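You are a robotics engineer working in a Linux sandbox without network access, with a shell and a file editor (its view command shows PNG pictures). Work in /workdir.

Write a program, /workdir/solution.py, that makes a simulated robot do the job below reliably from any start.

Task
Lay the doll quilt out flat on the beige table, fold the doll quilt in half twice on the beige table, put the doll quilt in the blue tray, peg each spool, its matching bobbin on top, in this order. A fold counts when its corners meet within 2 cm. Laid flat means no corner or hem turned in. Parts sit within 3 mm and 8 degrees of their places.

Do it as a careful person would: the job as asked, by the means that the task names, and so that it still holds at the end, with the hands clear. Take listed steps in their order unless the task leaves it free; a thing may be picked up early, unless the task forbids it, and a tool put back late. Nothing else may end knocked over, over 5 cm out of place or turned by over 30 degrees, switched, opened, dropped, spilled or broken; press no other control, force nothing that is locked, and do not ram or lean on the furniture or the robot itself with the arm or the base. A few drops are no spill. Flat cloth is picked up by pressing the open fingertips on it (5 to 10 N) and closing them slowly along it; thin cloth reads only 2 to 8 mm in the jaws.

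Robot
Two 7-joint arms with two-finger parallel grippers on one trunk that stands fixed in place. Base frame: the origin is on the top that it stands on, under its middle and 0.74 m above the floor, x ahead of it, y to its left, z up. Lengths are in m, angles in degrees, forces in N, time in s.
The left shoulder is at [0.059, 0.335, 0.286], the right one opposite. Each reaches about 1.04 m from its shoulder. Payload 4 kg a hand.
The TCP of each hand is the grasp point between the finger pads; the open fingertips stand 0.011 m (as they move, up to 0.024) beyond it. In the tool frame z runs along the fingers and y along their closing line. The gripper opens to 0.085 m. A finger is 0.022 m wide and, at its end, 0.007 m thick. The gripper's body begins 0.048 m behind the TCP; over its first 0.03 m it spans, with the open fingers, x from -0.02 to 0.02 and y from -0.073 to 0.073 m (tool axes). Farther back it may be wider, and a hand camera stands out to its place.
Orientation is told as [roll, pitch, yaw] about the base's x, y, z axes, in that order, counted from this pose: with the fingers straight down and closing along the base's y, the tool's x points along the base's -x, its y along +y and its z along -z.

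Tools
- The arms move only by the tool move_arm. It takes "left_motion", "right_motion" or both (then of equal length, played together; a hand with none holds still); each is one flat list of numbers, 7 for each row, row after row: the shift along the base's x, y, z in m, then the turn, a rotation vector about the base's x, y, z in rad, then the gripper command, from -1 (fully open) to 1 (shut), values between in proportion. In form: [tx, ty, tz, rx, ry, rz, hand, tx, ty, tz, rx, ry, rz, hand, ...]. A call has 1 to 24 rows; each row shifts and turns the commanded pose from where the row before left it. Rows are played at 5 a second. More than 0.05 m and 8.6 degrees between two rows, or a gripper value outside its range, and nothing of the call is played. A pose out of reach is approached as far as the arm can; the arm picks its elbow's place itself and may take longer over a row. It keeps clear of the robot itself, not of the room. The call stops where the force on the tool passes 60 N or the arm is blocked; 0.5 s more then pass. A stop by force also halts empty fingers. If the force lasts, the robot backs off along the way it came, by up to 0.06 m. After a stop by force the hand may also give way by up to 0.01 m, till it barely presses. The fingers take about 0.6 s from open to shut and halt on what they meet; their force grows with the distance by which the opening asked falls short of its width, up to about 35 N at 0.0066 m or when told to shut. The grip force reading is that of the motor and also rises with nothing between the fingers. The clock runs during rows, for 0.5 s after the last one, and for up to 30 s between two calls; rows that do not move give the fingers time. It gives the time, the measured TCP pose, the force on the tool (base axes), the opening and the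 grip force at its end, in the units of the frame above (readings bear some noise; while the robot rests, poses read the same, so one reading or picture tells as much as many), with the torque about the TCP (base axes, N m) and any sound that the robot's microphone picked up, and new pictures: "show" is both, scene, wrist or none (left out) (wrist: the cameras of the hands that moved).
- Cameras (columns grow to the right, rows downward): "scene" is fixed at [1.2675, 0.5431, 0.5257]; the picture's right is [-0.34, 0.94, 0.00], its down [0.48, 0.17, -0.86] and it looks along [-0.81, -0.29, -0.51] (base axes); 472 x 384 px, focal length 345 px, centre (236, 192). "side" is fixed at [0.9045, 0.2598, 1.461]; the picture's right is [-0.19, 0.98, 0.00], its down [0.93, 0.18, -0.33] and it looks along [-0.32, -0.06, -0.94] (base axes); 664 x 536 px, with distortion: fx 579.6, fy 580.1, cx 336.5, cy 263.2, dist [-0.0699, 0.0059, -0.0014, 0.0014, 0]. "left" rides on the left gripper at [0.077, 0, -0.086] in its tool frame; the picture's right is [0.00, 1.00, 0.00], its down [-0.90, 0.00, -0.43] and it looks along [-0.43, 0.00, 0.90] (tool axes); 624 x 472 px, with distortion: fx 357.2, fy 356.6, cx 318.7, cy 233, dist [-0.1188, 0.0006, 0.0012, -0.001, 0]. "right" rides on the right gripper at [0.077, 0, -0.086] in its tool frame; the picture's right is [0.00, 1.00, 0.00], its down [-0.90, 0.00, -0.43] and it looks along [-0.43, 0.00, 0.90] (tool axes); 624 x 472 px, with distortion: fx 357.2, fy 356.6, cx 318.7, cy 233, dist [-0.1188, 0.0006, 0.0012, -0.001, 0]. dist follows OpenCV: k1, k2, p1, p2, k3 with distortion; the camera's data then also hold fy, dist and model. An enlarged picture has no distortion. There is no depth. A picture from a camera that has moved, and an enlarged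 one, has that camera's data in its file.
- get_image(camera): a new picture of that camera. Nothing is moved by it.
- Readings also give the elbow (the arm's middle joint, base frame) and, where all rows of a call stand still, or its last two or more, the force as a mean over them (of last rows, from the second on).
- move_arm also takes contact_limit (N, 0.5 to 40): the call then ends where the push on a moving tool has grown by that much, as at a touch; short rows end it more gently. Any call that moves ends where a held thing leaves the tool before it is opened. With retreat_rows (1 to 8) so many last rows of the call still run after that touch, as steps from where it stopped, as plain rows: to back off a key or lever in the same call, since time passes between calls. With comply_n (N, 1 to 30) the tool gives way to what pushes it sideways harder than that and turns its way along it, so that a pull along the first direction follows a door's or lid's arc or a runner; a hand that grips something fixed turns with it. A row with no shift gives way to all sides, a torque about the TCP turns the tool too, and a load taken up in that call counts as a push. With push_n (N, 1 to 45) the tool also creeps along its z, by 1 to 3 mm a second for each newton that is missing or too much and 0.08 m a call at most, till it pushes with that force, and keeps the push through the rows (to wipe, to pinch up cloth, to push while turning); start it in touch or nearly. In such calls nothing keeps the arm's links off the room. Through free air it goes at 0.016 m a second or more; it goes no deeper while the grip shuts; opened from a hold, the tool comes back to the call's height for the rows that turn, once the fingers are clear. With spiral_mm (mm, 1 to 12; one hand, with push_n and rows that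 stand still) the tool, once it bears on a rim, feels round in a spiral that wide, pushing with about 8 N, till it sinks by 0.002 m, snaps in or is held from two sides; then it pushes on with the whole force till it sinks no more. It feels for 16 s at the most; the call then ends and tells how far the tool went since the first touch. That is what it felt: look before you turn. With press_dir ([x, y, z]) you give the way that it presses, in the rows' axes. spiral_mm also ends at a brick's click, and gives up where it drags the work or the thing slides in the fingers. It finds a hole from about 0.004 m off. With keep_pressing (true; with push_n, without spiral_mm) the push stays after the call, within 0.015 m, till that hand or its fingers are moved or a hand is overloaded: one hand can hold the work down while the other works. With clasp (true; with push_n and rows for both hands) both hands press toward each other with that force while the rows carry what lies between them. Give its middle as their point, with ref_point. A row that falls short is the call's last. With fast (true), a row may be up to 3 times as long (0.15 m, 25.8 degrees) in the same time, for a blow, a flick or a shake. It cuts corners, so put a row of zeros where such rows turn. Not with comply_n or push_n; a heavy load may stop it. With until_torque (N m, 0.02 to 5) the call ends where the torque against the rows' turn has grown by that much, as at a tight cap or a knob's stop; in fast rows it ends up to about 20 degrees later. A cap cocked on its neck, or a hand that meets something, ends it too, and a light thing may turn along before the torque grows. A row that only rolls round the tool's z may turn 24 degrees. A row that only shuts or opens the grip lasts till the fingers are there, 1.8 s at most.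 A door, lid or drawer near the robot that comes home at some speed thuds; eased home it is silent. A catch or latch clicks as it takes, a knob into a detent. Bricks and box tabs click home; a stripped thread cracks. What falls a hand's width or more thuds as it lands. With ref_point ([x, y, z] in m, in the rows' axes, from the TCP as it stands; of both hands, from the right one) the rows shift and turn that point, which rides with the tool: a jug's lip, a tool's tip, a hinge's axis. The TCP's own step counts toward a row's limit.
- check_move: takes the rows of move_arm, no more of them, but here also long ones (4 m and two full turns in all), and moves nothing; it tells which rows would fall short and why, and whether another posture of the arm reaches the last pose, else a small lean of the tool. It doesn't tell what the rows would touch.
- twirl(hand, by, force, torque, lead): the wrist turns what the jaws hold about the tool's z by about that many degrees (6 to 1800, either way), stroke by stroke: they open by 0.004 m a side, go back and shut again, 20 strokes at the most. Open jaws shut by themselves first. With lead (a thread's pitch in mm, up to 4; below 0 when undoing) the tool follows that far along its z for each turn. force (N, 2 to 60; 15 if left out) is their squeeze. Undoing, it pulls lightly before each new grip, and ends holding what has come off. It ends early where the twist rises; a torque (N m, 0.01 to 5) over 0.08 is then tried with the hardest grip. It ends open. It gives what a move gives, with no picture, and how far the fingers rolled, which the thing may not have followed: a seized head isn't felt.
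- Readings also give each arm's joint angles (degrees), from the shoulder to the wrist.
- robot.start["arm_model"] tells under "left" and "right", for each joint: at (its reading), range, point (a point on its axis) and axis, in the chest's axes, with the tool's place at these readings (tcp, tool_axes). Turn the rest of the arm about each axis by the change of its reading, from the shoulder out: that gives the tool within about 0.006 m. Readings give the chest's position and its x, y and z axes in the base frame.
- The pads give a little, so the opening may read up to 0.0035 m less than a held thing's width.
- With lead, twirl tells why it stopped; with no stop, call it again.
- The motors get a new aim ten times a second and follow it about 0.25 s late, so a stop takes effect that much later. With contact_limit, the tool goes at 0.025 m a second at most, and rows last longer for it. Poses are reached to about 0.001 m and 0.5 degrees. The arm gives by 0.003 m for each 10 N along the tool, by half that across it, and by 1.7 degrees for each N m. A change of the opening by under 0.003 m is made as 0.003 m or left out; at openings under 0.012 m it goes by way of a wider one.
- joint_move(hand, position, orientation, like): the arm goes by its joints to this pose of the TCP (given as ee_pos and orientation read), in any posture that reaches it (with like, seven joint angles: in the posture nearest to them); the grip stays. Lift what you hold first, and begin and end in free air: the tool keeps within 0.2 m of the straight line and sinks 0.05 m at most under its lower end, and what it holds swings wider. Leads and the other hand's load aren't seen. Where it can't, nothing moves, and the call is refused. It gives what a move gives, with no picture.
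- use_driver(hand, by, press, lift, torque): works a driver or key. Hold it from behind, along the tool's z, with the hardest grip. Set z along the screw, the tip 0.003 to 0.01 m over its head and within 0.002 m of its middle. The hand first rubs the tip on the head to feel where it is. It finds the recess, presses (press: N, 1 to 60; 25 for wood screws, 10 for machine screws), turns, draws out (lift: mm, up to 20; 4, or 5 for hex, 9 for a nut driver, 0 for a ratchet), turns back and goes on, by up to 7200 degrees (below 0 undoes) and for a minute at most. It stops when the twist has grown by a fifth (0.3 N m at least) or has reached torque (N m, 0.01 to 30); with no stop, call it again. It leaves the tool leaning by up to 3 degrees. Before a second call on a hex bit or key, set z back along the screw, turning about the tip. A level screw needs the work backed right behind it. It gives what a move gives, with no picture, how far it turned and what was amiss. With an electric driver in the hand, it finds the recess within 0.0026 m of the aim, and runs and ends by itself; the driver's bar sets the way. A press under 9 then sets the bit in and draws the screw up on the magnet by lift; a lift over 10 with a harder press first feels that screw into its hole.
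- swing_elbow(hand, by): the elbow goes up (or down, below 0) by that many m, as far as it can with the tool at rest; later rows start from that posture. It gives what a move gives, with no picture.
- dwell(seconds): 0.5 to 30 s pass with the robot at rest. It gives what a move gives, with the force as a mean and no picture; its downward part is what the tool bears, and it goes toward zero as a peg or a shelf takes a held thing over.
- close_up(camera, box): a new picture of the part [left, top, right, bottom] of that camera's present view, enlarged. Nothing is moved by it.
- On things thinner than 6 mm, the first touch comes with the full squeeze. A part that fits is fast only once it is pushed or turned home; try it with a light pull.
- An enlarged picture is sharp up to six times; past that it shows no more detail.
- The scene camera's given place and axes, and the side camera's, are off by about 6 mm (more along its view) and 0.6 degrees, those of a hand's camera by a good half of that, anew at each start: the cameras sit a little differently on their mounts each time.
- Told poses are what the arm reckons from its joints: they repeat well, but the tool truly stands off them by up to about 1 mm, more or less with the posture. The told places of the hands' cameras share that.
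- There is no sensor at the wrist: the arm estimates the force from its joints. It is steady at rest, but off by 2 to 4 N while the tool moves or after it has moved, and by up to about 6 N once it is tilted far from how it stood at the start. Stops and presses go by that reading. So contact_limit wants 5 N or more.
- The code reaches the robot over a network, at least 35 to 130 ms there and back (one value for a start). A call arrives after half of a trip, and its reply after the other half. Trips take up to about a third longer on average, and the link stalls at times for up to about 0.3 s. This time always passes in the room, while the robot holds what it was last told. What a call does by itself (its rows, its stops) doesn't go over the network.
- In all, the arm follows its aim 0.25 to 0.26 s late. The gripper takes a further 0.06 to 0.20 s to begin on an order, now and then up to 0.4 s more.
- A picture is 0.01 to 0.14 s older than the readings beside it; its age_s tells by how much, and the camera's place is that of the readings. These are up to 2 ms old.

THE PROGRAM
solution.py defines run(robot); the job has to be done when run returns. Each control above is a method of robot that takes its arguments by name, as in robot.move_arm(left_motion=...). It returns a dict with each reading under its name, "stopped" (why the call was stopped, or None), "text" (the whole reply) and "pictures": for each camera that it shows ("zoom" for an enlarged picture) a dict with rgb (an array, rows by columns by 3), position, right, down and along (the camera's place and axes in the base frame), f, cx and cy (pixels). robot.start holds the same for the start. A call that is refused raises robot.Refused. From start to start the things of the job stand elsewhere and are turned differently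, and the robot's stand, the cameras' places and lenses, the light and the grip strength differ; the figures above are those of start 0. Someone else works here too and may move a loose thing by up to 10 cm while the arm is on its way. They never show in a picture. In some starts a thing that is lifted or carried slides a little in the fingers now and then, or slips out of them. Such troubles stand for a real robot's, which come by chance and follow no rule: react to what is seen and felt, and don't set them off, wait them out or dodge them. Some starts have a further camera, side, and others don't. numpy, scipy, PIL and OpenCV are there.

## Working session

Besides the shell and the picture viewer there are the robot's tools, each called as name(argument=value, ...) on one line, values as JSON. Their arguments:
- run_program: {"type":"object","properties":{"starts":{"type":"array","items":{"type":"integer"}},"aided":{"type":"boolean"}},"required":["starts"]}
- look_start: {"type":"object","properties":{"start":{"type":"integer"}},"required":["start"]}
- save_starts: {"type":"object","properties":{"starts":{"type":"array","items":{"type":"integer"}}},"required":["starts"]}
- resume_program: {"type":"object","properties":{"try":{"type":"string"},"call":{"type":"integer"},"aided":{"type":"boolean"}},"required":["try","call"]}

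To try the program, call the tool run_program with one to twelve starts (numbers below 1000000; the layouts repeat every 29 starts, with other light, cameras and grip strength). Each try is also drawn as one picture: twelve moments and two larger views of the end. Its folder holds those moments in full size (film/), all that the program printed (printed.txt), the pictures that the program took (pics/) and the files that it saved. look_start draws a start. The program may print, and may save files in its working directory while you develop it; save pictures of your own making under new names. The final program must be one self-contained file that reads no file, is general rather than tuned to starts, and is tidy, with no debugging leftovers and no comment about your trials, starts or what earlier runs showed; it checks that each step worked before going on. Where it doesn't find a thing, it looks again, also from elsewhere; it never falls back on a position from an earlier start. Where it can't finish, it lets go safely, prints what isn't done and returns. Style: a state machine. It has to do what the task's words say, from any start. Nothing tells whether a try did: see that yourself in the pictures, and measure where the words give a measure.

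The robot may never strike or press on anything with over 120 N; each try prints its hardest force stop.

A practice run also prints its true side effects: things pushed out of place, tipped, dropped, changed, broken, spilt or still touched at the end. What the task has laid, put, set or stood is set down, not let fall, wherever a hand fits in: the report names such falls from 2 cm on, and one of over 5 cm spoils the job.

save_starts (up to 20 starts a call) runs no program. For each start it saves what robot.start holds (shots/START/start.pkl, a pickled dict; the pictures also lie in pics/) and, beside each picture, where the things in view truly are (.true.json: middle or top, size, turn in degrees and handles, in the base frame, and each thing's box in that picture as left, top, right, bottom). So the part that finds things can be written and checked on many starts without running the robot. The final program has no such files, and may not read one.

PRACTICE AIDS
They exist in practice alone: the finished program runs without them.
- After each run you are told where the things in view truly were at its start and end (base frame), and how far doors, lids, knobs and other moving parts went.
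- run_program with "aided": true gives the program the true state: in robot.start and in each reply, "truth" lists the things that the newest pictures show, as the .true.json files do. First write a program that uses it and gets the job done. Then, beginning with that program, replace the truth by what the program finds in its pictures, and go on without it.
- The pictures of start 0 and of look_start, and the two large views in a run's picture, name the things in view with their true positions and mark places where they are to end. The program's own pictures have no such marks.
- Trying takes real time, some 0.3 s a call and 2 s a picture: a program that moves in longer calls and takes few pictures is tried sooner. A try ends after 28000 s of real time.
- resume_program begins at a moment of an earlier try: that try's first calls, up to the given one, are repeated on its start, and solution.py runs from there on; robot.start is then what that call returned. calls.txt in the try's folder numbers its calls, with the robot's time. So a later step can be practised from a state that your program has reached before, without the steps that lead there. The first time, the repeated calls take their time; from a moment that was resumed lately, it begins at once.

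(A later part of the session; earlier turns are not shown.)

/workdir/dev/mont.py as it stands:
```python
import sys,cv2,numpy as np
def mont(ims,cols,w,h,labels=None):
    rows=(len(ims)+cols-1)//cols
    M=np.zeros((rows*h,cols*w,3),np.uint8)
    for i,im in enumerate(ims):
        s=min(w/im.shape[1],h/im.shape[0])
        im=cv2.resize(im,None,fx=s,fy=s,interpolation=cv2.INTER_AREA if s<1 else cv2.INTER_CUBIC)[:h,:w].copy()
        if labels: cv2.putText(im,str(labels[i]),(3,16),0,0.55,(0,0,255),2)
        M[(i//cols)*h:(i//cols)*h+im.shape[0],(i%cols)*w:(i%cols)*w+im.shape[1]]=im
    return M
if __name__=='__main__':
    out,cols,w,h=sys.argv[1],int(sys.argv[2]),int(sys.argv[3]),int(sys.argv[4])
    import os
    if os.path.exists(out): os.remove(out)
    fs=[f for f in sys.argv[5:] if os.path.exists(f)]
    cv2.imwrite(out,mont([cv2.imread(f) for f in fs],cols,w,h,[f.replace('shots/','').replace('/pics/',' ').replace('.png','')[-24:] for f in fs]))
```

```bash
cd /workdir && cat src/g_parts.py src/e_scene.py
```

```text
# ---------------------------------------------------------------------------- handling spools and bobbins

@dataclass
class Hold:
    """A part in the hand: its top's middle in the tool frame, and the lean at which it was taken."""
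    part: Part
    offset: np.ndarray
    lean: float

    def tcp(self, top, yaw):
        return top - tool_axes(yaw, leaning(yaw, self.lean)) @ self.offset


class PartHandler:
    """Picks, sets down and pegs spools and bobbins with the left hand, the one that reaches them."""

    HAND = "left"
    CLEAR_HEIGHT = 0.145
    JAW_ROOM = 0.016

    def __init__(self, arms, eyes, scene):
        self.arms, self.eyes, self.scene = arms, eyes, scene
        self.hold = None

    def choose_pose(self, tcp_for, gap, poses, without=None):
        """Of (yaw, lean) pairs, the one in reach that best keeps clear of other things."""
        points = self.scene.obstacles(without)
        points = points[np.linalg.norm(points[:, :2] - tcp_for(*poses[0])[:2], axis=1) < 0.25]
        ranked = []
        for yaw, lean in poses:
            p, tilt = tcp_for(yaw, lean), leaning(yaw, lean)
            if all(in_reach(self.HAND, q, yaw, tilt) for q in (p, at(p, self.CLEAR_HEIGHT))):
                room = clearance(p, tool_axes(yaw, tilt), gap, points)
                effort = abs(lean) + 0.1 * abs(wrap(yaw - easy_yaw(self.HAND, p)))
                ranked.append((effort - 6000 * min(room, 0.003) - 2000 * min(room, 0.009), yaw, lean, room))
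        if not ranked:
            raise Mishap("a place is out of the hand's reach")
        log('pose', np.round(min(ranked), 3))  #DBG
        return min(ranked)[1:3]

    def yaws(self, xy):
        return easy_yaw(self.HAND, xy) + np.arange(-120, 121, 10)

    def locate(self, key):
        """Finds a part afresh from two sides, which also gives its height."""
        part = self.scene.parts.pop(key)
        sideways = across(along(easy_yaw(self.HAND, part.top)))
        sightings = []
        for side in (-1, 1):
            view = self.eyes.look_down(self.HAND, part.top[:2] + side * 0.045 * sideways, 0.25)
            seen = [p for p in find_parts(view, part.top, 0.14) if p.kind == part.kind
                    and (p.colour == part.colour or p.colour is None and norm(p.top[:2] - part.top[:2]) < 0.02)]
            if seen:
                part = min(seen, key=lambda p: norm(p.top - part.top) + 0.03 * (not p.upright))
                part.colour = key[0]
                sightings.append((view, part))
        self.scene.note_furniture(view)
        if len(sightings) < 2:
            raise Mishap("the %s %s isn't where it was" % key)
        top, miss = triangulate([(view, p.top) for view, p in sightings])
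        log('locate', key, top.round(4), round(miss, 4), [p.lies_along for _, p in sightings], true_top(key))  #DBG
        askew = [p for _, p in sightings if not p.upright]
        grounds = [z for rect, z in ((self.scene.board, BOARD_TOP), (self.scene.stand, STAND_TOP))
                   if rect is not None and rect.distance(top) < 0.008] + [0.0]
        if askew:
            part = Part(part.kind, part.colour, at(top, askew[0].top[2]), askew[0].lies_along)
        else:
            ground = min(grounds, key=lambda z: abs(top[2] - HEIGHT[part.kind] - z))
            if miss > 0.002:
                raise Mishap("the %s %s moved" % key)
            part.top = at(top, ground + HEIGHT[part.kind])
        self.scene.parts[key] = part
        return part

    @staticmethod
    def grasp_point(part, yaw, lean):
        """The TCP that puts the pads on a part's middle, the fingertips just off what it stands on."""
        axes = tool_axes(yaw, leaning(yaw, lean))
        ground = max(part.top[2] - HEIGHT[part.kind], 0.0) if part.upright else 0.0
        if part.kind == "spool" and part.upright:
            return at(part.top, ground + 0.028) - 0.005 * axes[:, 2]
        lowest = axes @ [-0.011, 0, tip_reach(0.03)]
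        return at(part.top[:2] + 0.011 * (1 - lean / 50) * along(yaw), ground + 0.0015) - lowest

    def pick(self, key, goal, poses=None):
        """Takes hold of a part, leaning the hand at least as much as it will have to at the goal."""
        arms, hand = self.arms, self.HAND
        part = self.locate(key)
        widths = {yaw: 2 * RADIUS[part.kind] for yaw in self.yaws(part.top)}
        if part.kind == "spool" and not part.upright:
            widths = {part.lies_along + turn: HEIGHT["spool"] if turn % 180 else 2 * RADIUS["spool"] for turn in (0, 90, 180, 270)}
        least = norm(reaching_tilt(hand, at(goal + 0.02 * unit(goal - SHOULDER[hand][:2]), self.CLEAR_HEIGHT)))
        poses = poses(part) if poses else [(yaw, lean) for yaw in widths for lean in range(0, 46, 5) if lean >= least]
        yaw, lean = self.choose_pose(lambda *pose: self.grasp_point(part, *pose), max(widths.values()) + self.JAW_ROOM, poses, key)
        gap = widths.get(yaw, 2 * RADIUS[part.kind]) + self.JAW_ROOM
        pose = dict(yaw=yaw, tilt=leaning(yaw, lean))
        p = self.grasp_point(part, yaw, lean)
        arms.travel(hand, at(p, part.top[2] + 0.045), height=self.CLEAR_HEIGHT, gap=gap, **pose)
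        if part.upright:
            top, share = fit_face(self.eyes.look(hand), part.top, (RADIUS[part.kind], HOLE_RADIUS), 0.004)
            log('pregrasp', (top - part.top).round(4), round(share, 2))  #DBG
            if share < 0.55:
                raise Mishap("the %s %s isn't under the hand" % key)
            part.top = top
            p = self.grasp_point(part, yaw, lean)
        arms.go(hand, dict(p=at(p, part.top[2] + 0.03), **pose))
        if arms.go(hand, dict(p=p), step=0.005, contact_limit=6):
            log('touched', arms.pos(hand) - p)  #DBG
            if arms.pos(hand)[2] > p[2] + 0.009:
                raise Mishap("a finger came down on something beside the %s %s" % key)
            arms.go(hand, dict(p=arms.pos(hand) + [0, 0, 0.003]))
        arms.set_gap([hand], 0.0)
        self.hold = Hold(part, arms.axes(hand).T @ (part.top - arms.pos(hand)) * [1, 0, 1], lean)
        log('closed', arms.gap(hand), (arms.pos(hand) - p).round(4), self.hold.offset.round(4))  #DBG
        del self.scene.parts[key]
        self.check_grip()
        return yaw

    def check_grip(self):
        if self.arms.gap(self.HAND) < HEIGHT["bobbin"] - 0.004:
            part, self.hold = self.hold.part, None
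            raise Mishap("the %s %s isn't in the hand" % (part.colour, part.kind))

    def carry(self, p, yaw):
        """Takes the held part to a pose, no higher than the things on the way ask for."""
        arms, hand = self.arms, self.HAND
        here, points = arms.pos(hand), self.scene.obstacles()
        way = Rect((here + p)[:2] / 2, heading(p - here), (norm((p - here)[:2]), 0.0))
        height = points[way.distance(points) < 0.075, 2].max(initial=0.0) + 0.055
        ways = [dict(p=at(here, max(height, here[2]))), dict(p=at(p, max(height, p[2])), yaw=yaw, tilt=leaning(yaw, self.hold.lean))]
        stopped = arms.go(hand, *ways, dict(p=p), step=0.035, may_stop=True)
        self.check_grip()
        if stopped:
            raise Mishap(arms.read["stopped"])

    def lower(self, z):
        """Sinks till the hand or what it holds touches."""
        self.arms.go(self.HAND, dict(p=at(self.arms.pos(self.HAND), z)), step=0.005, contact_limit=6)
        self.check_grip()

    def let_go(self):
        arms, hand = self.arms, self.HAND
        arms.set_gap([hand], arms.gap(hand) + self.JAW_ROOM)
        self.hold = None
        arms.go(hand, dict(p=at(arms.pos(hand), self.CLEAR_HEIGHT)), step=0.03)

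    def ground(self, xy):
        board = self.scene.board
        return BOARD_TOP if board is not None and board.distance(xy) < 0 else 0.0

    def free_spot(self, near, keep_off=None):
        """The level spot nearest to this one with room for the hand round it, well in from the table's edges."""
        scene = self.scene
        spots = View.grid(SHOULDER[self.HAND], 0.8, 0.0, 0.01).reshape(-1, 3)[:, :2]
        reach = np.linalg.norm(spots - SHOULDER[self.HAND][:2], axis=1)
        spots = spots[on_table(spots, 0.06) & (spots @ V < 0.12) & (reach > 0.36) & (reach < 0.78)]
        for rect, inside in ((scene.board, -0.025), (scene.tray, -1.0)):
            if rect is not None:
                spots = spots[(rect.distance(spots) > 0.035) | (rect.distance(spots) < inside)]
        if scene.quilt is not None:
            spots = spots[~scene.quilt.covers(spots)]
        points = scene.obstacles()
        room = cKDTree(points[points[:, 2] > BOARD_TOP, :2]).query(spots)[0]
        if keep_off is not None:
            room = np.minimum(room, keep_off.query(spots)[0] - 0.015)
        return spots[(np.linalg.norm(spots - near[:2], axis=1) - 30 * np.minimum(room, 0.055)).argmin()]

    def set_down(self, xy, yaws=None):
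        """Puts the held part down the way up that it was taken."""
        hold, part = self.hold, self.hold.part
        top = at(xy, self.ground(xy) + (HEIGHT[part.kind] if part.upright else part.top[2]))
        poses = [(yaw, hold.lean) for yaw in (self.yaws(xy) if yaws is None else yaws)]
        yaw, _ = self.choose_pose(lambda yaw, _: hold.tcp(top, yaw), self.arms.gap(self.HAND) + self.JAW_ROOM, poses)
        self.carry(hold.tcp(top, yaw) + [0, 0, 0.02], yaw)
        self.lower(hold.tcp(top, yaw)[2] - 0.012)
        self.let_go()
        self.scene.parts[part.colour, part.kind] = Part(part.kind, part.colour, top, part.lies_along)

    def stand_up(self, key, xy):
        """Takes a part that lies or leans to a clear spot, and there turns it upright if it still lies."""
        arms, hand = self.arms, self.HAND
        sideways = easy_yaw(hand, xy) + 90
        yaw = self.pick(key, xy)
        self.set_down(xy, sideways + yaw - self.hold.part.lies_along + np.array([0, 180]) if self.hold.part.lies_along is not None else None)
        if self.locate(key).upright:
            return
        yaw = self.pick(key, xy, lambda part: [(part.lies_along + turn, 55) for turn in (0, 180)])
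        part, lean = self.hold.part, -35 if key[1] == "spool" else 0
        middle = arms.axes(hand).T @ (at(part.top, RADIUS[part.kind]) - arms.pos(hand))
        low = at(xy, HEIGHT[part.kind] / 2) - tool_axes(yaw, leaning(yaw, lean)) @ middle
        arms.go(hand, dict(p=at(arms.pos(hand), 0.07)), dict(p=at(low, 0.07), yaw=yaw, tilt=leaning(yaw, lean)),
                dict(p=low + [0, 0, 0.018]), step=0.03)
        self.lower(low[2] - 0.006)
        self.let_go()
        self.scene.parts[key] = Part(part.kind, part.colour, at(xy, HEIGHT[part.kind]))

    def see_hold(self, view):
        """Measures where the part sits in the fingers; tells whether it shows upright there."""
        hold = self.hold
        expected = view.tcp + view.tool @ hold.offset
        top, share = fit_face(view, expected, (RADIUS[hold.part.kind], HOLE_RADIUS), 0.005, 0.009)
        log('hold', (top - expected).round(4), round(share, 2))  #DBG
        if abs(top[2] - expected[2]) < 0.004:
            top[2] = expected[2]
        if share > 0.4:
            hold.offset = view.tool.T @ (top - view.tcp)
        return share > 0.4

    def peg_yaw(self, index, seat):
        """The yaw that reaches a peg with the hand well clear of the other one."""
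        hold, places = self.hold, peg_places(self.scene.stand)
        other = Part("spool", None, at(places[1 - index], PEG_TOP)).body()

        def merit(yaw):
            tilt = leaning(yaw, hold.lean)
            room = clearance(hold.tcp(at(places[index], seat), yaw), tool_axes(yaw, tilt),
                             2 * RADIUS[hold.part.kind] + self.JAW_ROOM, other)
            return (all(in_reach(self.HAND, hold.tcp(at(places[index], z), yaw), yaw, tilt) for z in (seat, 0.15)),
                    8000 * min(room, 0.015) - abs(wrap(yaw - easy_yaw(self.HAND, places[index]))))

        yaw = max(self.yaws(places[index]), key=merit)
        return yaw if merit(yaw)[0] else None

    def sight_peg(self, index, yaw):
        """Holds the part above a peg so that the camera sees both; gives the peg's place or None."""
        hold, place = self.hold, peg_places(self.scene.stand)[index]
        axes = tool_axes(yaw, leaning(yaw, hold.lean))
        sight = axes @ Rotation.from_euler("y", -min(hold.lean + 4, 18), degrees=True).apply([0, 0, 1])
        z = hold.tcp(at(place, PEG_TOP + HEIGHT[hold.part.kind] + 0.016), yaw)[2]
        camera = axes @ CAMERA_IN_TOOL
        self.carry(at(place, PEG_TOP) - sight * (z + camera[2] - PEG_TOP) / -sight[2] - camera, yaw)
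        view = self.eyes.look(self.HAND)
        if hold.part.kind == "spool":
            return find_peg_tip(view, place)
        top, share = fit_face(view, at(place, SEAT["spool"]), (RADIUS["spool"],), 0.009)
        log('spool rim', top.round(4), round(share, 2))  #DBG
        return top[:2] if share > 0.7 else None

    def peg(self, index):
        """Threads the held part onto a peg and lets go once it is all the way down; tells whether it went."""
        arms, hand, hold = self.arms, self.HAND, self.hold
        kind = hold.part.kind
        for _ in range(4):
            yaw = self.peg_yaw(index, SEAT[kind])
            if yaw is None:
                break
            pose = dict(yaw=yaw, tilt=leaning(yaw, hold.lean))
            tip = self.sight_peg(index, yaw)
            if tip is None:
                self.carry(at(arms.pos(hand)[:2] + 0.03 * along(yaw), 0.24), yaw)
                self.scene.note_furniture(self.eyes.look(hand))
                continue
            if not self.see_hold(self.eyes.last):
                break
            over = hold.tcp(at(tip, PEG_TOP + HEIGHT[kind] + 0.005), yaw)
            arms.go(hand, dict(p=over + [0, 0, 0.008], **pose), step=0.03)
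            arms.go(hand, dict(p=over, **pose))
            log('over', (arms.pos(hand) - over).round(4), true_over(self, hold.part))  #DBG
            down = hold.tcp(at(tip, SEAT[kind]), yaw)[2]
            self.lower(down - 0.006)
            log('pegged', kind, round(arms.pos(hand)[2] - down, 4), arms.read['left_ft_force'])  #DBG
            if arms.pos(hand)[2] > down + 0.006:
                p0 = arms.pos(hand)  #DBG
                arms.play({hand: [[0, 0, 0, 0, 0, 0, 1]]}, may_stop=True, push_n=8, spiral_mm=7, press_dir=[0, 0, -1])
                log('spiral', (arms.pos(hand) - p0).round(4), round(arms.pos(hand)[2] - down, 4), true_over(self, hold.part), arms.read['stopped'])  #DBG
                self.check_grip()
            if arms.pos(hand)[2] < down + 0.006:
                self.let_go()
                return True
            arms.go(hand, dict(p=at(arms.pos(hand), over[2] + 0.01)), step=0.02)
        return False

    def seated(self, key, index):
        """Whether a part shows as the topmost one on a peg, at the height that it has there."""
        colour, kind = key
        for side in (-1, 1, 0):
            spot = peg_places(self.scene.stand)[index] + 0.05 * side * across(along(self.scene.stand.angle))
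            view = self.eyes.look_down(self.HAND, spot, 0.27)
            self.scene.note_furniture(view)
            top, share = fit_face(view, at(peg_places(self.scene.stand)[index], SEAT[kind]), (RADIUS[kind],), 0.007)
            log('seated', key, (top[:2] - peg_places(self.scene.stand)[index]).round(4), round(share, 2), part_colour(view, kind, top))  #DBG
            if share > 0.6 and part_colour(view, kind, top) in (colour, None):
                return True
        return False


# ---------------------------------------------------------------------------- the scene

class Scene:
    """Where things were last seen."""

    def __init__(self):
        self.tray = self.stand = self.board = self.quilt = None
        self.parts = {}
        self.pegged = {}
        self.seen_from = {}

    def note_furniture(self, view):
        """Takes over the places that a view shows, where things have moved or it shows them better."""
        for name, find in (("tray", find_tray), ("stand", find_stand), ("board", find_board)):
            old, new = getattr(self, name), find(view)
            if new is None:
                continue
            distance = norm(view.origin - at(new.centre, 0.0))
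            if old is not None:
                new.angle = old.angle + (new.angle - old.angle + 90) % 180 - 90
            if old is None or distance < self.seen_from[name] + 0.02 or norm(new.centre - old.centre) > 0.015:
                log(name, new.centre.round(4), new.angle, true_rect(dict(tray='blue tray', stand='peg stand', board='')[name]))  #DBG
                setattr(self, name, new)
                self.seen_from[name] = distance

    def shows_things(self, view, points, rgb):
        """Which of these points on the table have the stand, the board or the tray before them."""
        covered = np.zeros(len(points), bool)
        for rect, top in ((self.stand, STAND_TOP), (self.board, BOARD_TOP), (self.tray, TRAY_RIM)):
            if rect is not None:
                raised = view.origin + (points - view.origin) * (1 - top / view.origin[2])
                within = np.minimum(rect.distance(points), rect.distance(raised)) < 0.01
                if rect is self.tray:
                    blue, hue = within & tray_blue(rgb), hsv(rgb)[0]
                    if blue.any():
                        blue &= hue < np.percentile(hue[blue], 30) + PATCH_HUE_GAP
                    within &= blue | (rect.distance(raised) > -0.012)
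                covered |= within
        return covered

    def obstacles(self, without=None, cloth=True):
        """Points on everything that a hand has to keep clear of."""
        points = [part.body() for key, part in self.parts.items() if key != without]
        if self.tray is not None:
            points.append([at(xy, z) for xy in self.tray.rim(0.006) for z in (TRAY_RIM, TRAY_RIM / 2)])
        if self.board is not None:
            rim = Rect(self.board.centre, self.board.angle, np.add(BOARD_SIZE, 0.012))
            points.append([at(xy, BOARD_TOP - 0.002) for xy in rim.grid(0.006)])
        if self.stand is not None:
            points.append([at(xy, STAND_TOP) for xy in self.stand.grid(0.006)])
            for index, xy in enumerate(peg_places(self.stand)):
                points.append([at(xy, z) for z in np.arange(PEG_TOP + 0.004, 0, -0.005)])
                if index in self.pegged.values():
                    points.append(Part("spool", None, at(xy, PEG_TOP - 0.006)).body())
        if cloth and self.quilt is not None:
            points.append([at(xy, 0.015) for xy in self.quilt.outline[::3]])
        return np.vstack([np.zeros((0, 3))] + [np.reshape(p, (-1, 3)) for p in points])

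    def work_area(self):
        """A free square of the quilt's size on the table, as near as may be to where both hands reach best."""
        best = (SHOULDER["left"][:2] + SHOULDER["right"][:2]) / 2 + 0.38 * U - 0.14 * V
        fixed = np.vstack([rect.rim(0.01) for rect in (self.tray, self.stand, self.board) if rect is not None])

        def cost(area):
            room = Rect(area.centre, area.angle, (QUILT_SIDE, QUILT_SIDE + 0.06)).distance(fixed).min()
            return norm(area.centre - best) + 0.003 * abs(area.angle - TABLE_YAW) - 2 * min(room, 0.035) - 6 * min(room, 0.01)

        return min((Rect(best + u * U + v * V, TABLE_YAW + turn, (QUILT_SIDE, QUILT_SIDE))
                    for u in np.arange(-0.06, 0.081, 0.005) for v in np.arange(-0.04, 0.161, 0.02)
                    for turn in (0, -10, 10, -20, 20)), key=cost)
```

```bash
cd /workdir && cat src/c_things.py src/b_vision.py
```

```text
# ---------------------------------------------------------------------------- rigid things

TRAY_SIZE, TRAY_RIM = (0.245, 0.245), 0.04
BOARD_SIZE, BOARD_TOP = (0.19, 0.11), 0.008
STAND_SIZE, STAND_TOP = (0.14, 0.07), 0.021
PEG_OFFSET, PEG_TOP, PEG_CHAMFER = 0.034, 0.083, 0.002
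RADIUS = {"spool": 0.0139, "bobbin": 0.0099}
HEIGHT = {"spool": 0.044, "bobbin": 0.012}
SEAT = {"spool": STAND_TOP + HEIGHT["spool"], "bobbin": STAND_TOP + sum(HEIGHT.values())}
HOLE_RADIUS = 0.0034
HUE = {"teal": 178.0, "orange": 22.0}


@dataclass
class Part:
    """A spool or bobbin. top is the middle of its upper face, or of its ridge if it is askew."""
    kind: str
    colour: str
    top: np.ndarray
    lies_along: float = None

    @property
    def upright(self):
        return self.lies_along is None

    def body(self):
        """Points on its surface."""
        ring = np.array([along(a) for a in range(0, 360, 30)]) * RADIUS[self.kind]
        if not self.upright and self.kind == "spool":
            ring = Rect(np.zeros(2), self.lies_along, (HEIGHT["spool"], 2 * RADIUS["spool"])).grid(0.007)
        return np.array([at(self.top[:2] + r, z) for r in ring for z in np.arange(self.top[2], 0, -0.006)])


def thread_masks(rgb):
    h, s, v = hsv(rgb)
    return {"teal": (abs(h - HUE["teal"]) < 17) & (s > 0.42) & (v > 0.15),
            "orange": (abs(h - HUE["orange"]) < 8) & (s > 0.68) & (v > 0.35)}


def tray_blue(rgb):
    h, s, _ = hsv(rgb)
    return (abs(h - 200) < 12) & (s > 0.2)


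def find_tray(view):
    plan = view.overview(TRAY_RIM)
    blue = morph(tray_blue(plan.rgb) & plan.seen, cv2.MORPH_OPEN, 1)
    labels, count = ndimage.label(morph(blue, cv2.MORPH_CLOSE, 2))
    if not count:
        return None
    blue = ndimage.binary_fill_holes(labels == 1 + np.bincount(labels.ravel())[1:].argmax())
    return fit_rect(plan, blue, TRAY_SIZE, 0.45)


def find_stand(view):
    plan = view.overview(STAND_TOP)
    h, s, v = hsv(plan.rgb)
    return fit_rect(plan, (abs(h - 21) < 10) & (s > 0.3) & (s < 0.7) & (v < 0.85), STAND_SIZE, 0.55)


def find_board(view):
    plan = view.overview(BOARD_TOP)
    h, s, v = hsv(plan.rgb)
    felt = ((abs(h - 215) < 50) | (s < 0.06)) & (s < 0.3) & (v < 0.85) & on_table(plan.points)
    return fit_rect(plan, felt, BOARD_SIZE, 0.6)


def peg_places(stand):
    return [stand.centre + side * PEG_OFFSET * along(stand.angle) for side in (-1, 1)]


def find_peg_tip(view, near):
    """The bright tip of a bare peg, seen against the brown stand."""
    plan = view.plan(near, 0.012, PEG_TOP - PEG_CHAMFER, 0.0002)
    blue = cv2.GaussianBlur(plan.rgb[..., 2], (0, 0), 1.5)
    labels, count = ndimage.label(blue > np.median(blue) + 32)
    for label in range(1, count + 1):
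        rows, columns = np.nonzero(labels == label)
        middle, radius = cv2.minEnclosingCircle(np.c_[columns, rows].astype(np.float32))
        if 0.0018 < radius * plan.step < 0.0034 and len(rows) > 1.8 * radius**2:
            return plan.xy(middle)
    return None


def fit_face(view, guess, radii, spread, rise=0.0):
    """Fits level, concentric circles to the edges in the picture.

    Their middle is sought within spread of the guess, and within rise of its height. Gives the
    middle and the share of the outer circle along which there is an edge.
    """
    rays = np.array([at(along(a), 0) for a in range(0, 360, 10)])
    width = max(0.0004, norm(guess - view.origin) / view.focal[0])
    inner, outer = (np.concatenate([rays * (r + side * width) for r in radii]) for side in (-1, 1))

    def edges(middles):
        a, b = (view.colours(middles[..., None, :] + ring) for ring in (inner, outer))
        return np.linalg.norm(a - b, axis=-1) / (a.max(-1) + b.max(-1) + 30)

    for step, half, up in ((0.0006, spread, rise), (0.00015, 0.00075, min(rise, 0.0015))):
        heights = guess[2] + np.linspace(-up, up, 2 * int(up / step / 3) + 1)
        middles = np.concatenate([View.grid(view.slide(guess, z), half, z, step).reshape(-1, 3) for z in heights])
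        guess = middles[np.sqrt(edges(middles)).mean(-1).argmax()]
    return guess, float((edges(guess)[:len(rays)] > 0.07).mean())


def face_colours(view, kind, top):
    return view.colours(top + np.array([at(along(a), 0) * r * RADIUS[kind] for a in range(0, 360, 20) for r in (0.6, 0.7)]))


def part_colour(view, kind, top):
    """The colour of a bobbin's face or of a spool's thread, or None where it doesn't show."""
    if kind == "bobbin":
        h, s, v = hsv(np.median(face_colours(view, kind, top), 0))
        return next((name for name, hue in HUE.items() if abs(wrap(h - hue)) < 14 and s > 0.17 and v > 0.4), None)
    facing = heading(view.origin - top)
    side = np.array([top + at(0.0125 * along(facing + a), -depth)
                     for a in range(-40, 41, 20) for depth in np.arange(0.012, 0.04, 0.003)])
    shares = {name: (mask & view.sees(side)).mean() for name, mask in thread_masks(view.colours(side)).items()}
    name = max(shares, key=shares.get)
    return name if shares[name] > 0.2 else None


def find_upright(view, kind, near, half, z):
    """Parts of one kind whose upper face, a plain disc with a dark hole, is at about height z."""
    plan = view.plan(near, half, z, 0.001 if half > 0.05 else 0.0005)
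    light = plan.rgb.max(2) + 10
    dark = 1 - (cv2.GaussianBlur(light, (0, 0), 0.0016 / plan.step) / cv2.GaussianBlur(light, (0, 0), 0.0045 / plan.step))
    spots = (dark > 0.1) & (dark == cv2.dilate(dark, disc(0.005 / plan.step))) & plan.seen
    parts = []
    for spot in plan.points[spots & on_table(plan.points, -0.02)]:
        face = face_colours(view, kind, spot)
        usual = np.median(face, 0)
        _, s, v = hsv(usual)
        fits = (s < 0.17 and v > 0.7) if kind == "spool" else part_colour(view, kind, spot)
        if not fits or np.percentile(np.linalg.norm(face - usual, axis=1), 85) > 0.13 * norm(usual):
            continue
        top, share = fit_face(view, spot, (RADIUS[kind], HOLE_RADIUS), 0.0012, 0.012)
        top = view.slide(top, z)
        if share > 0.7:
            parts.append(Part(kind, part_colour(view, kind, top), top))
    return parts


def find_askew(view, near, half, upright):
    """Patches of thread colour that no upright part accounts for: parts that lie or lean."""
    plan = view.plan(near, half, 0.014, 0.001)
    parts = []
    for colour, mask in thread_masks(plan.rgb).items():
        mask = morph(morph(mask & plan.seen, cv2.MORPH_CLOSE, 2), cv2.MORPH_OPEN, 3)
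        labels, count = ndimage.label(ndimage.binary_fill_holes(mask & on_table(plan.points, -0.02)))
        for label in range(1, count + 1):
            points = plan.points[labels == label]
            middle, size, angle = cv2.minAreaRect(points[:, :2].astype(np.float32) * 1000)
            middle, length, width = np.array(middle) / 1000, max(size) / 1000, min(size) / 1000
            angle += 90 * (size[1] > size[0])
            shadows = [view.slide(p.top - [0, 0, drop * HEIGHT[p.kind]], 0.014)[:2]
                       for p in upright for drop in (0, 0.5, 1)]
            if (any(norm(middle - s) < 0.016 for s in shadows) or len(points) * 1e-6 < 0.65 * length * width
                    or not view.sees(View.grid(middle, 0.03, 0.014, 0.03)).all()):
                continue
            if 0.031 < length < 0.046 and 0.021 < width < 0.032:
                parts.append(Part("spool", colour, at(middle, 2 * RADIUS["spool"]), angle))
            elif 0.016 < length < 0.029 and 0.009 < width < 0.024:
                parts.append(Part("bobbin", colour, at(middle, 0.018), angle + 90))
    return parts


def find_parts(view, near, half):
    upright = [part for kind in RADIUS for part in find_upright(view, kind, near, half, HEIGHT[kind] + BOARD_TOP / 2)]
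    return upright + find_askew(view, near, half, upright)


# ---------------------------------------------------------------------------- cameras

def sample(image, xy):
    """Reads an image between its pixels, at an array of (column, row) pairs."""
    flat = np.asarray(xy, np.float32).reshape(-1, 2)
    padded = np.resize(flat, (1 + len(flat) // 1024, 1024, 2))
    values = cv2.remap(image, padded, None, cv2.INTER_LINEAR, borderMode=cv2.BORDER_REPLICATE)
    return values.reshape(-1, *image.shape[2:])[:len(flat)].reshape(np.shape(xy)[:-1] + image.shape[2:])


def hsv(rgb):
    """Hue in degrees, saturation, and brightness as a share of the table's."""
    h, s, v = cv2.cvtColor(np.asarray(rgb, np.float32).reshape(-1, 1, 3), cv2.COLOR_RGB2HSV).T
    return tuple(c.reshape(np.shape(rgb)[:-1]) for c in (h, s, v / TABLE_RGB[0]))


def chroma(rgb):
    return rgb / np.maximum(rgb.sum(-1, keepdims=True), 1.0)


def disc(radius):
    return cv2.getStructuringElement(cv2.MORPH_ELLIPSE, (2 * int(radius) + 1,) * 2)


def morph(mask, operation, radius):
    return cv2.morphologyEx(mask.astype(np.uint8), operation, disc(max(radius, 1))) > 0


@dataclass
class Plan:
    """A picture redrawn as seen from straight above, true to scale at one height."""
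    points: np.ndarray
    rgb: np.ndarray
    seen: np.ndarray
    step: float

    def xy(self, pixels):
        return self.points[0, 0, :2] + np.asarray(pixels, float) * self.step

    def pixel(self, xy):
        return (np.asarray(xy)[..., :2] - self.points[0, 0, :2]) / self.step


class View:
    """A hand camera's picture, with its colours balanced on the table's."""

    def __init__(self, picture, tcp, tool, gap, mount, cast):
        self.picture, self.tcp, self.tool, self.gap, self.mount = picture, tcp, tool, gap, mount
        self.axes = np.array([picture[k] for k in ("right", "down", "along")], float)
        self.focal = np.array([picture["f"], picture.get("fy", picture["f"])])
        self.middle = np.array([picture["cx"], picture["cy"]])
        self.rgb = picture["rgb"].astype(np.float32)
        self.cast = self.table_colour(cast)
        self.rgb *= (TABLE_RGB / self.cast).astype(np.float32)

    @property
    def origin(self):
        return np.array(self.picture["position"]) + self.tool @ self.mount

    def bearings(self, points):
        local = (points - self.origin) @ self.axes.T
        return local[..., :2] / np.maximum(local[..., 2:], 1e-3)

    def pixels(self, points):
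        n = np.clip(self.bearings(points), -1.3, 1.3)
        k1, k2, p1, p2, k3 = self.picture.get("dist", [0.0] * 5)
        x, y, r2 = n[..., 0], n[..., 1], (n**2).sum(-1)
        radial = 1 + r2 * (k1 + r2 * (k2 + r2 * k3))
        bent = np.stack([x * radial + 2 * p1 * x * y + p2 * (r2 + 2 * x * x),
                         y * radial + 2 * p2 * x * y + p1 * (r2 + 2 * y * y)], -1)
        return bent * self.focal + self.middle

    def colours(self, points):
        return sample(self.rgb, self.pixels(points))

    def sees(self, points):
        """Which points lie in the picture and aren't behind the camera's own fingers."""
        corners = np.array(np.meshgrid([-1, 1], [-1, 1], [-1, 1])).reshape(3, -1).T
        hidden = np.zeros((600, 600), np.uint8)
        for middle, half in hand_boxes(self.gap)[:7]:
            outline = self.bearings(self.tcp + (middle + corners * (half + 0.0015)) @ self.tool.T)
            cv2.fillConvexPoly(hidden, cv2.convexHull((outline * 200 + 300).astype(np.int32)), 255)
        n, px = self.bearings(points), self.pixels(points)
        inside = ((px > 1) & (px < np.array(self.rgb.shape[1::-1]) - 2) & (abs(n) < 1.2)).all(-1)
        return inside & (sample(hidden, np.clip(n, -1.4, 1.4) * 200 + 300) == 0)

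    def table_colour(self, cast):
        """The table's colour in this picture; cast is what it was in the camera's last one."""
        ground = self.grid(self.origin[:2], 1.2 * self.origin[2], 0.0, self.origin[2] / 40)
        colours = self.colours(ground[self.sees(ground) & on_table(ground, 0.01)])
        if cast is None:
            cast = np.median(colours, 0)
        for tolerance in (0.03, 0.015):
            alike = colours[np.linalg.norm(chroma(colours) - chroma(cast), axis=-1) < tolerance]
            if len(alike) > 150:
                cast = np.median(alike, 0)
        return cast

    @staticmethod
    def grid(centre, half, z, step):
        ticks = np.arange(-half, half + step / 2, step)
        x, y = np.meshgrid(centre[0] + ticks, centre[1] + ticks)
        return np.stack([x, y, np.full_like(x, z)], -1)

    def plan(self, centre, half, z, step):
        points = self.grid(centre, half, z, step)
        return Plan(points, self.colours(points), self.sees(points), step)

    def overview(self, z):
        """A coarse plan of about all that the picture shows."""
        return self.plan(self.slide(self.origin + self.axes[2], z), 0.85 * self.origin[2], z, 0.002)

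    def slide(self, point, z):
        """Where the line of sight through a point meets another height."""
        ray = point - self.origin
        return self.origin + ray * (z - self.origin[2]) / ray[2]


def fit_mount(view):
    """How far the camera sits from its told place, found from the outline of the open fingers."""
    edge, outward = [], []
    for side in (-1, 1):
        corners = view.tcp + (FINGER_OUTLINE * [1, side, 1]) @ view.tool.T
        for a, b in zip(corners, corners[1:]):
            edge += [a + (b - a) * t for t in np.linspace(0.2, 0.8, 10)]
            outward += [side * across(unit(view.pixels(b) - view.pixels(a)))] * 10
    edge, outward = np.array(edge), np.array(outward)
    light = cv2.GaussianBlur(view.rgb.max(2), (0, 0), 0.8)

    def contrast(shifts_mm, width):
        pixels = view.pixels(edge - (0.001 * shifts_mm @ view.tool.T)[..., None, :])
        step = sample(light, pixels + outward * width) - sample(light, pixels - outward * width)
        return np.sqrt(np.maximum(step, 0) + 5).mean(-1)

    shifts = np.array(np.meshgrid(*[np.arange(-14, 14.1, 0.7)] * 3)).reshape(3, -1).T
    best = shifts[contrast(shifts, 1.5).argmax()]
    fine = best + shifts[abs(shifts).max(1) < 7.1] / 6
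    return view.mount + 0.001 * fine[contrast(fine, 0.7).argmax()]


def triangulate(sightings):
    """The point nearest to the lines of sight (view, point), and by how much they miss it."""
    flats = [np.eye(3) - np.outer(*[unit(p - view.origin)] * 2) for view, p in sightings]
    point = np.linalg.solve(sum(flats), sum(f @ p for f, (_, p) in zip(flats, sightings)))
    return point, max(norm(f @ (point - p)) for f, (_, p) in zip(flats, sightings))


def fit_rect(plan, mask, size, least):
    """The rectangle of this size that best covers the mask.

    None if the mask fills under least of it, or if much of it lies outside the picture.
    """
    if (mask & plan.seen).sum() * plan.step**2 < least * size[0] * size[1]:
        return None
    reach = int(np.hypot(*size) / 2 / plan.step) + 4
    solid = cv2.blur((mask & plan.seen).astype(np.float32), (reach, reach), borderType=cv2.BORDER_CONSTANT)
    window = tuple(slice(max(i - 2 * reach, 0), i + 2 * reach) for i in np.unravel_index(solid.argmax(), solid.shape))
    plan, mask = Plan(plan.points[window], plan.rgb[window], plan.seen[window], plan.step), mask[window]
    weight = np.where(plan.seen, np.where(mask, 1.0, -0.5), 0.0).astype(np.float32)
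    offsets = View.grid((0, 0), reach * plan.step, 0, plan.step)

    def best_at(angle):
        depth = Rect(np.zeros(2), angle, size).distance(offsets) / plan.step
        kernel = (1.5 * np.clip(0.5 - depth, 0, 1) - 0.5 * np.clip(3.5 - depth, 0, 1)).astype(np.float32)
        fit = cv2.filter2D(weight, -1, kernel, borderType=cv2.BORDER_CONSTANT)
        _, score, _, pixel = cv2.minMaxLoc(fit)
        return score, angle, pixel

    _, angle, _ = max(map(best_at, range(0, 180, 6)))
    _, angle, pixel = max(map(best_at, np.arange(angle - 4, angle + 5)))
    rect = Rect(plan.xy(pixel), float(angle), size)
    seen = plan.seen & (rect.distance(plan.points) < 0)
    cells = size[0] * size[1] / plan.step**2
    return rect if (mask & seen).sum() > least * cells and seen.sum() > 0.85 * cells else None


def camera_at(point, yaw, lean):
    """The way point of an open hand that has its camera at a point."""
    tilt = leaning(yaw, lean)
    return dict(p=point - tool_axes(yaw, tilt) @ CAMERA_IN_TOOL, yaw=yaw, tilt=tilt, gap=FULL_GAP)


class Eyes:
    """Takes pictures with the hand cameras; the first few of each also calibrate it."""

    def __init__(self, arms):
        self.arms = arms
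        self.mounts = {h: [] for h in HANDS}
        self.cast = {}
        self.last = self.last_hand = None

    def look(self, hand):
        picture = self.arms.robot.get_image(camera=hand)["pictures"][hand]
        view = View(picture, self.arms.pos(hand), self.arms.axes(hand), self.arms.gap(hand),
                    np.zeros(3), self.cast.get(hand))
        self.cast[hand] = view.cast
        if len(self.mounts[hand]) < 5 and view.gap > FULL_GAP - 0.001:
            self.mounts[hand].append(fit_mount(view))
            log('mount', hand, self.mounts[hand][-1].round(4))  #DBG
        if self.mounts[hand]:
            view.mount = np.median(self.mounts[hand], 0)
        keep(view, hand)  #DBG
        self.last, self.last_hand = view, hand
        return view

    def enlarge(self, point, half):
        """An enlarged part of the last picture, so far round a point."""
        view = self.last
        middle, reach = view.pixels(point), half * view.focal[0] / norm(point - view.origin)
        box = np.clip([middle - reach, middle + reach], 0, view.rgb.shape[1::-1]).astype(int)
        picture = self.arms.robot.close_up(camera=self.last_hand, box=box.ravel().tolist())["pictures"]["zoom"]
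        view = View(picture, view.tcp, view.tool, view.gap, view.mount, view.cast)
        keep(view, 'zoom')  #DBG
        return view

    def look_down(self, hand, xy, height, yaw=None):
        """Takes a picture of a spot, with open fingers, from as nearly straight above as the arm can."""
        for yaw in [yaw] * (yaw is not None) + [easy_yaw(hand, xy)]:
            for slant in sorted(range(-20, 31, 2), key=abs):
                way = camera_at(at(xy + height * np.tan(np.radians(slant)) * along(yaw), height), yaw, CAMERA_PITCH + slant)
                if in_reach(hand, way["p"], yaw, way["tilt"]):
                    self.arms.travel(hand, **way, height=min(way["p"][2], 0.15))
                    if way["p"][2] > 0.2:
                        self.arms.straighten(hand)
                    return self.look(hand)
        raise Mishap("the camera can't be brought over the spot")
```

```bash
cd /workdir && cat dev/ld.py; python3 dev/mont.py /tmp/m.png 2 624 472 runs/082_start53/v001_left.png runs/082_start53/v005_left.png runs/082_start53/v016_left.png runs/082_start53/v020_left.png
```

```text
import pickle,glob,sys,time
PAR={}
def log(*a): pass
def true_rect(*a): pass
def keep(*a): pass
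for f in sorted(glob.glob('/workdir/src/*.py')): exec(compile(open(f).read(),f,'exec'))
def load(f):
    f=f.replace('.png','.pkl'); p,tcp,tool,gap,mount,cast,T=pickle.load(open(f,'rb')); p['rgb']=cv2.imread(f.replace('.pkl','.png'))[...,::-1]
    return View(p,tcp,tool,gap,mount,cast),{t['name']:t for t in T or []}
sys.path.insert(0,'/workdir/dev')
from mont import mont
```

View /tmp/m.png

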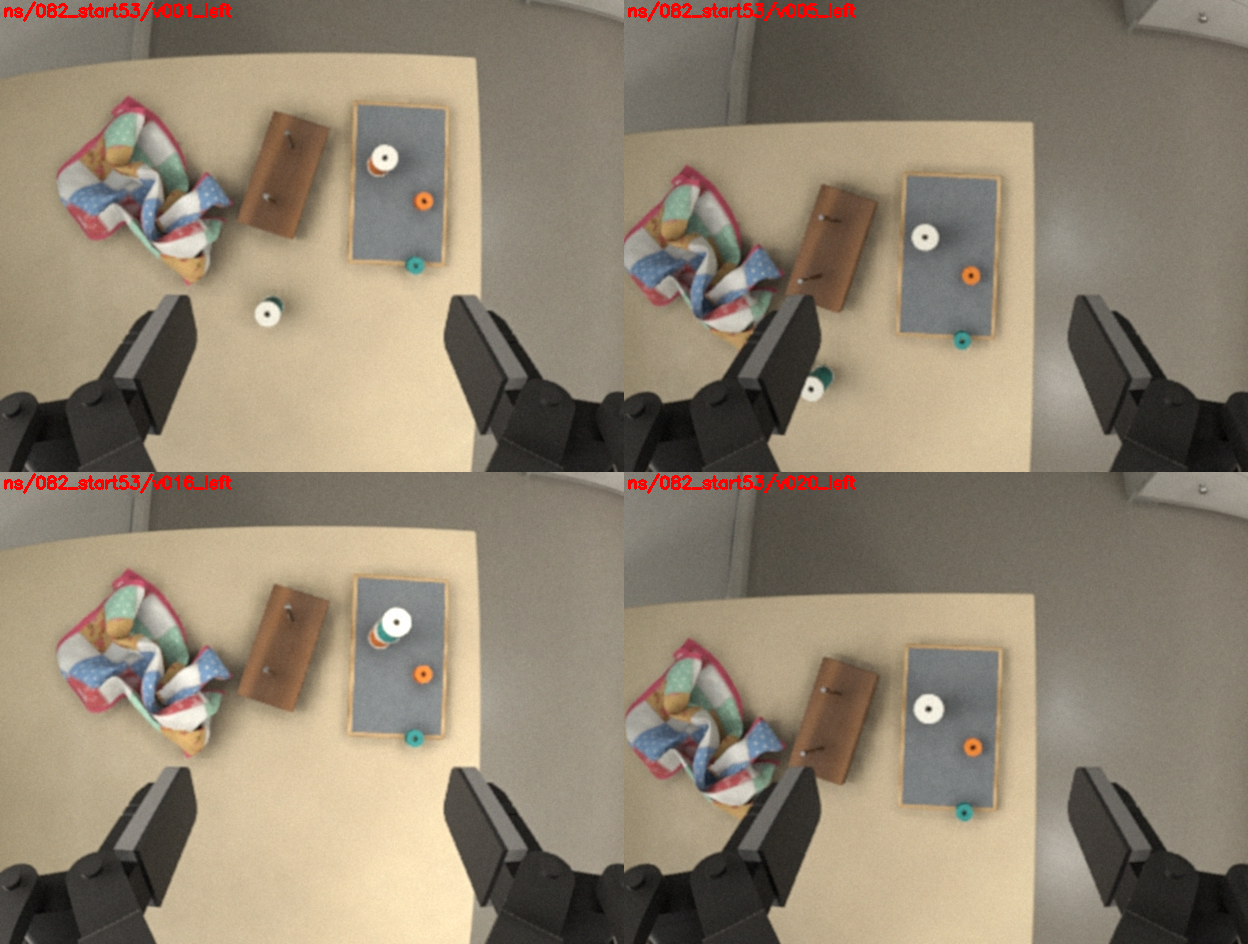

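```bash
cd /workdir && for s in 55 64 59 63 60 62; do echo "--- $s"; sed -n '/== FOLD_ONCE/,/== FOLD_TWICE\|== FLATTEN/p' runs/082_start$s/log.txt | grep -v pic | cut -c1-220 | head -14; done; grep -n "push_n" runs/082_start55/calls.txt | head -0; sed -n 1,3p runs/082_start55/calls.txt | cut -c1-300
```

```text
--- 55
 295.7 == FOLD_ONCE  real 856 calls 154 j3 [14.9, -7.6] elbow v 0.120
 300.4 drift [ 0.0014 -0.0026] 0.02
 300.4 drift [ 0.0022 -0.0016] 0.03
 303.2    touch gaps [0.0504, 0.0504] R [421.0, -282.0] 23 Q [(582, -299, 2), (257, -295, 1), (252, 37, 1), (586, 29, 9)] open 1.00 top 0.009 pair 332 all 471
 305.6    ridge gaps [0.0237, 0.0229] R [423.0, -282.0] 25 Q [(576, -298, 2), (267, -294, 1), (266, 40, 1), (573, 32, 9)] open 0.95 top 0.017 pair 309 all 458
 306.5    STOP stopped in row 2 (left hand): the held thing left the tool; the commanded pose is now the measured one
 306.5 MISHAP stopped in row 2 (left hand): the held thing left the tool; the commanded pose is now the measured one
 310.0    released gaps [0.0403, 0.04] R [421.0, -293.0] 200 Q [(570, -300, 2), (270, -294, 1), (265, 39, 1), (576, 30, 9)] open 0.94 top 0.019 pair 311 all 456
 310.0 == FOLD_ONCE  real 889 calls 163 j3 [-8.2, 11.8] elbow v 0.208
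 316.1 quilt area 0.920 flat False box [0.3141 0.3402] 44.1 hem 1.00 Q [(570, -300, 2), (270, -294, 1), (265, 39, 1), (576, 30, 9)] open 0.94 top 0.019 pair 311 all 456
 316.1 == FLATTEN  real 902 calls 166 j3 [14.0, -8.4] elbow v 0.122
--- 64
 153.3 == FOLD_ONCE  real 386 calls 89 j3 [19.3, -26.5] elbow v 0.112
 157.7 drift [0.0014 0.0014] 0.02
 157.7 drift [0.0026 0.0006] 0.02
 160.4    touch gaps [0.0501, 0.0501] R [422.0, -376.0] 23 Q [(593, -392, 1), (260, -388, 1), (250, -65, 1), (582, -57, 1)] open 0.98 top 0.012 pair 333 all 473
 162.4    ridge gaps [0.0224, 0.0224] R [423.0, -376.0] 26 Q [(581, -394, 1), (274, -393, 1), (262, -61, 1), (569, -57, 1)] open 0.93 top 0.022 pair 308 all 461
 163.2    STOP stopped in row 2 (left hand): the held thing left the tool; the commanded pose is now the measured one
 163.2 MISHAP stopped in row 2 (left hand): the held thing left the tool; the commanded pose is now the measured one
 167.2    released gaps [0.0403, 0.0403] R [421.0, -386.0] 200 Q [(573, -397, 1), (275, -392, 1), (262, -62, 1), (572, -60, 1)] open 0.91 top 0.023 pair 310 all 457
 167.2 == FOLD_ONCE  real 412 calls 98 j3 [-9.1, -2.0] elbow v 0.156
 174.1 quilt area 0.903 flat False box [0.3114 0.3374] 44.4 hem 1.00 Q [(573, -397, 1), (275, -392, 1), (262, -62, 1), (572, -60, 1)] open 0.91 top 0.023 pair 310 all 457
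 174.1 == FLATTEN  real 423 calls 101 j3 [18.0, -24.7] elbow v 0.114
--- 59
 132.5 == FOLD_ONCE  real 343 calls 74 j3 [18.6, 5.6] elbow v 0.112
 137.7 drift [-0.0026  0.0004] 0.02
 137.7 drift [-0.0018 -0.0014] 0.03
 140.5    touch gaps [0.0499, 0.0506] R [411.0, -382.0] 22 Q [(583, -399, 1), (251, -395, 2), (246, -62, 1), (576, -66, 3)] open 0.98 top 0.006 pair 332 all 476
 142.5    ridge gaps [0.0221, 0.0224] R [412.0, -382.0] 25 Q [(572, -400, 1), (266, -396, 2), (259, -61, 1), (564, -65, 3)] open 0.92 top 0.017 pair 306 all 461
 144.2    closed gaps [0.0019, 0.0019] R [411.0, -381.0] 27 Q [(564, -402, 1), (264, -395, 2), (262, -61, 1), (563, -68, 3)] open 0.90 top 0.019 pair 301 all 456
 150.6    carried gaps [0.0019, 0.0019] R [230.0, -418.0] 34 Q [(383, -438, 1), (378, -431, 1), (379, -98, 1), (381, -103, 4)] open 0.48 top 0.025 pair 8 all 340
 154.9    released gaps [0.0496, 0.0506] R [230.0, -428.0] 199 Q [(382, -437, 1), (378, -431, 1), (379, -98, 1), (381, -103, 4)] open 0.51 top 0.010 pair 7 all 339
 154.9 == FOLD_TWICE  real 405 calls 85 j3 [-9.4, 28.1] elbow v 0.134
--- 63
 177.0 == FOLD_ONCE  real 457 calls 101 j3 [24.1, 17.0] elbow v 0.103
 181.6 drift [ 0.0026 -0.0018] 0.03
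 181.6 drift [ 0.0016 -0.0016] 0.04
 184.6    touch gaps [0.05, 0.0504] R [423.0, -294.0] 24 Q [(588, -313, 1), (262, -308, 7), (252, 25, 1), (588, 23, 1)] open 0.99 top 0.007 pair 335 all 476
 186.8    ridge gaps [0.0212, 0.0223] R [425.0, -294.0] 25 Q [(579, -312, 1), (276, -310, 7), (266, 25, 1), (573, 25, 1)] open 0.92 top 0.018 pair 308 all 460
 193.3    closed gaps [0.002, 0.002] R [423.0, -294.0] 26 Q [(571, -315, 1), (278, -309, 7), (274, 28, 1), (576, 21, 1)] open 0.89 top 0.017 pair 302 all 454
 199.9    carried gaps [0.002, 0.002] R [255.0, -417.0] 34 Q [(404, -439, 1), (402, -433, 1), (402, -96, 1), (407, -104, 3)] open 0.49 top 0.025 pair 9 all 343
 203.9    released gaps [0.0504, 0.0508] R [255.0, -428.0] 201 Q [(404, -439, 1), (402, -433, 1), (402, -96, 1), (407, -104, 3)] open 0.51 top 0.015 pair 9 all 343
 203.9 == FOLD_TWICE  real 544 calls 112 j3 [-10.6, 39.6] elbow v 0.138
--- 60
 303.0 == FOLD_ONCE  real 778 calls 159 j3 [17.7, 23.1] elbow v 0.115
 308.4 drift [ 0.0016 -0.0042] 0.02
 308.4 drift [ 0.0036 -0.0028] 0.03
 311.7    touch gaps [0.0499, 0.0504] R [423.0, -303.0] 22 Q [(257, 15, 5), (256, -315, 1), (590, -316, 1), (585, 8, 2)] open 0.98 top 0.007 pair 330 all 470
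 313.9    ridge gaps [0.0223, 0.0216] R [425.0, -303.0] 26 Q [(268, 16, 5), (272, -320, 1), (578, -320, 1), (573, 11, 3)] open 0.93 top 0.017 pair 306 all 457
 316.0    closed gaps [0.0019, 0.0019] R [424.0, -303.0] 28 Q [(275, 18, 5), (273, -318, 1), (573, -321, 1), (572, 9, 3)] open 0.92 top 0.018 pair 300 all 451
 322.6    carried gaps [0.0019, 0.0019] R [261.0, -415.0] 34 Q [(407, -96, 1), (411, -432, 1), (409, -435, 2), (412, -105, 2)] open 0.48 top 0.024 pair 10 all 339
 326.2    released gaps [0.0504, 0.0496] R [261.0, -428.0] 200 Q [(407, -96, 1), (411, -432, 1), (409, -435, 2), (412, -105, 2)] open 0.50 top 0.017 pair 10 all 339
 326.2 == FOLD_TWICE  real 861 calls 170 j3 [-13.3, 43.7] elbow v 0.139
--- 62
 237.9 == FOLD_ONCE  real 543 calls 128 j3 [13.3, -6.9] elbow v 0.123
 243.0 drift [0.0008 0.0004] 0.02
 243.0 drift [-0.0014 -0.0012] 0.02
 245.9    touch gaps [0.0499, 0.0504] R [409.0, -365.0] 23 Q [(243, -385, 3), (250, -57, 9), (573, -46, 1), (573, -380, 1)] open 0.97 top 0.009 pair 330 all 473
 247.9    ridge gaps [0.0216, 0.0221] R [410.0, -366.0] 26 Q [(256, -385, 4), (262, -54, 9), (562, -45, 1), (564, -380, 1)] open 0.90 top 0.018 pair 308 all 458
 249.8    closed gaps [0.0019, 0.0019] R [409.0, -366.0] 28 Q [(258, -384, 4), (266, -54, 9), (561, -45, 1), (561, -381, 1)] open 0.90 top 0.018 pair 303 all 455
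 256.2    carried gaps [0.0019, 0.0019] R [231.0, -416.0] 34 Q [(376, -437, 1), (374, -104, 1), (380, -95, 1), (382, -431, 2)] open 0.49 top 0.024 pair 10 all 342
 259.7    released gaps [0.0499, 0.0496] R [230.0, -428.0] 201 Q [(375, -436, 1), (373, -103, 1), (380, -95, 1), (382, -431, 2)] open 0.52 top 0.014 pair 10 all 341
 259.7 == FOLD_TWICE  real 603 calls 139 j3 [-13.6, 13.5] elbow v 0.134
1 2.5 s joint_move
2 6.7 s move_arm
3 6.8 s get_image
```

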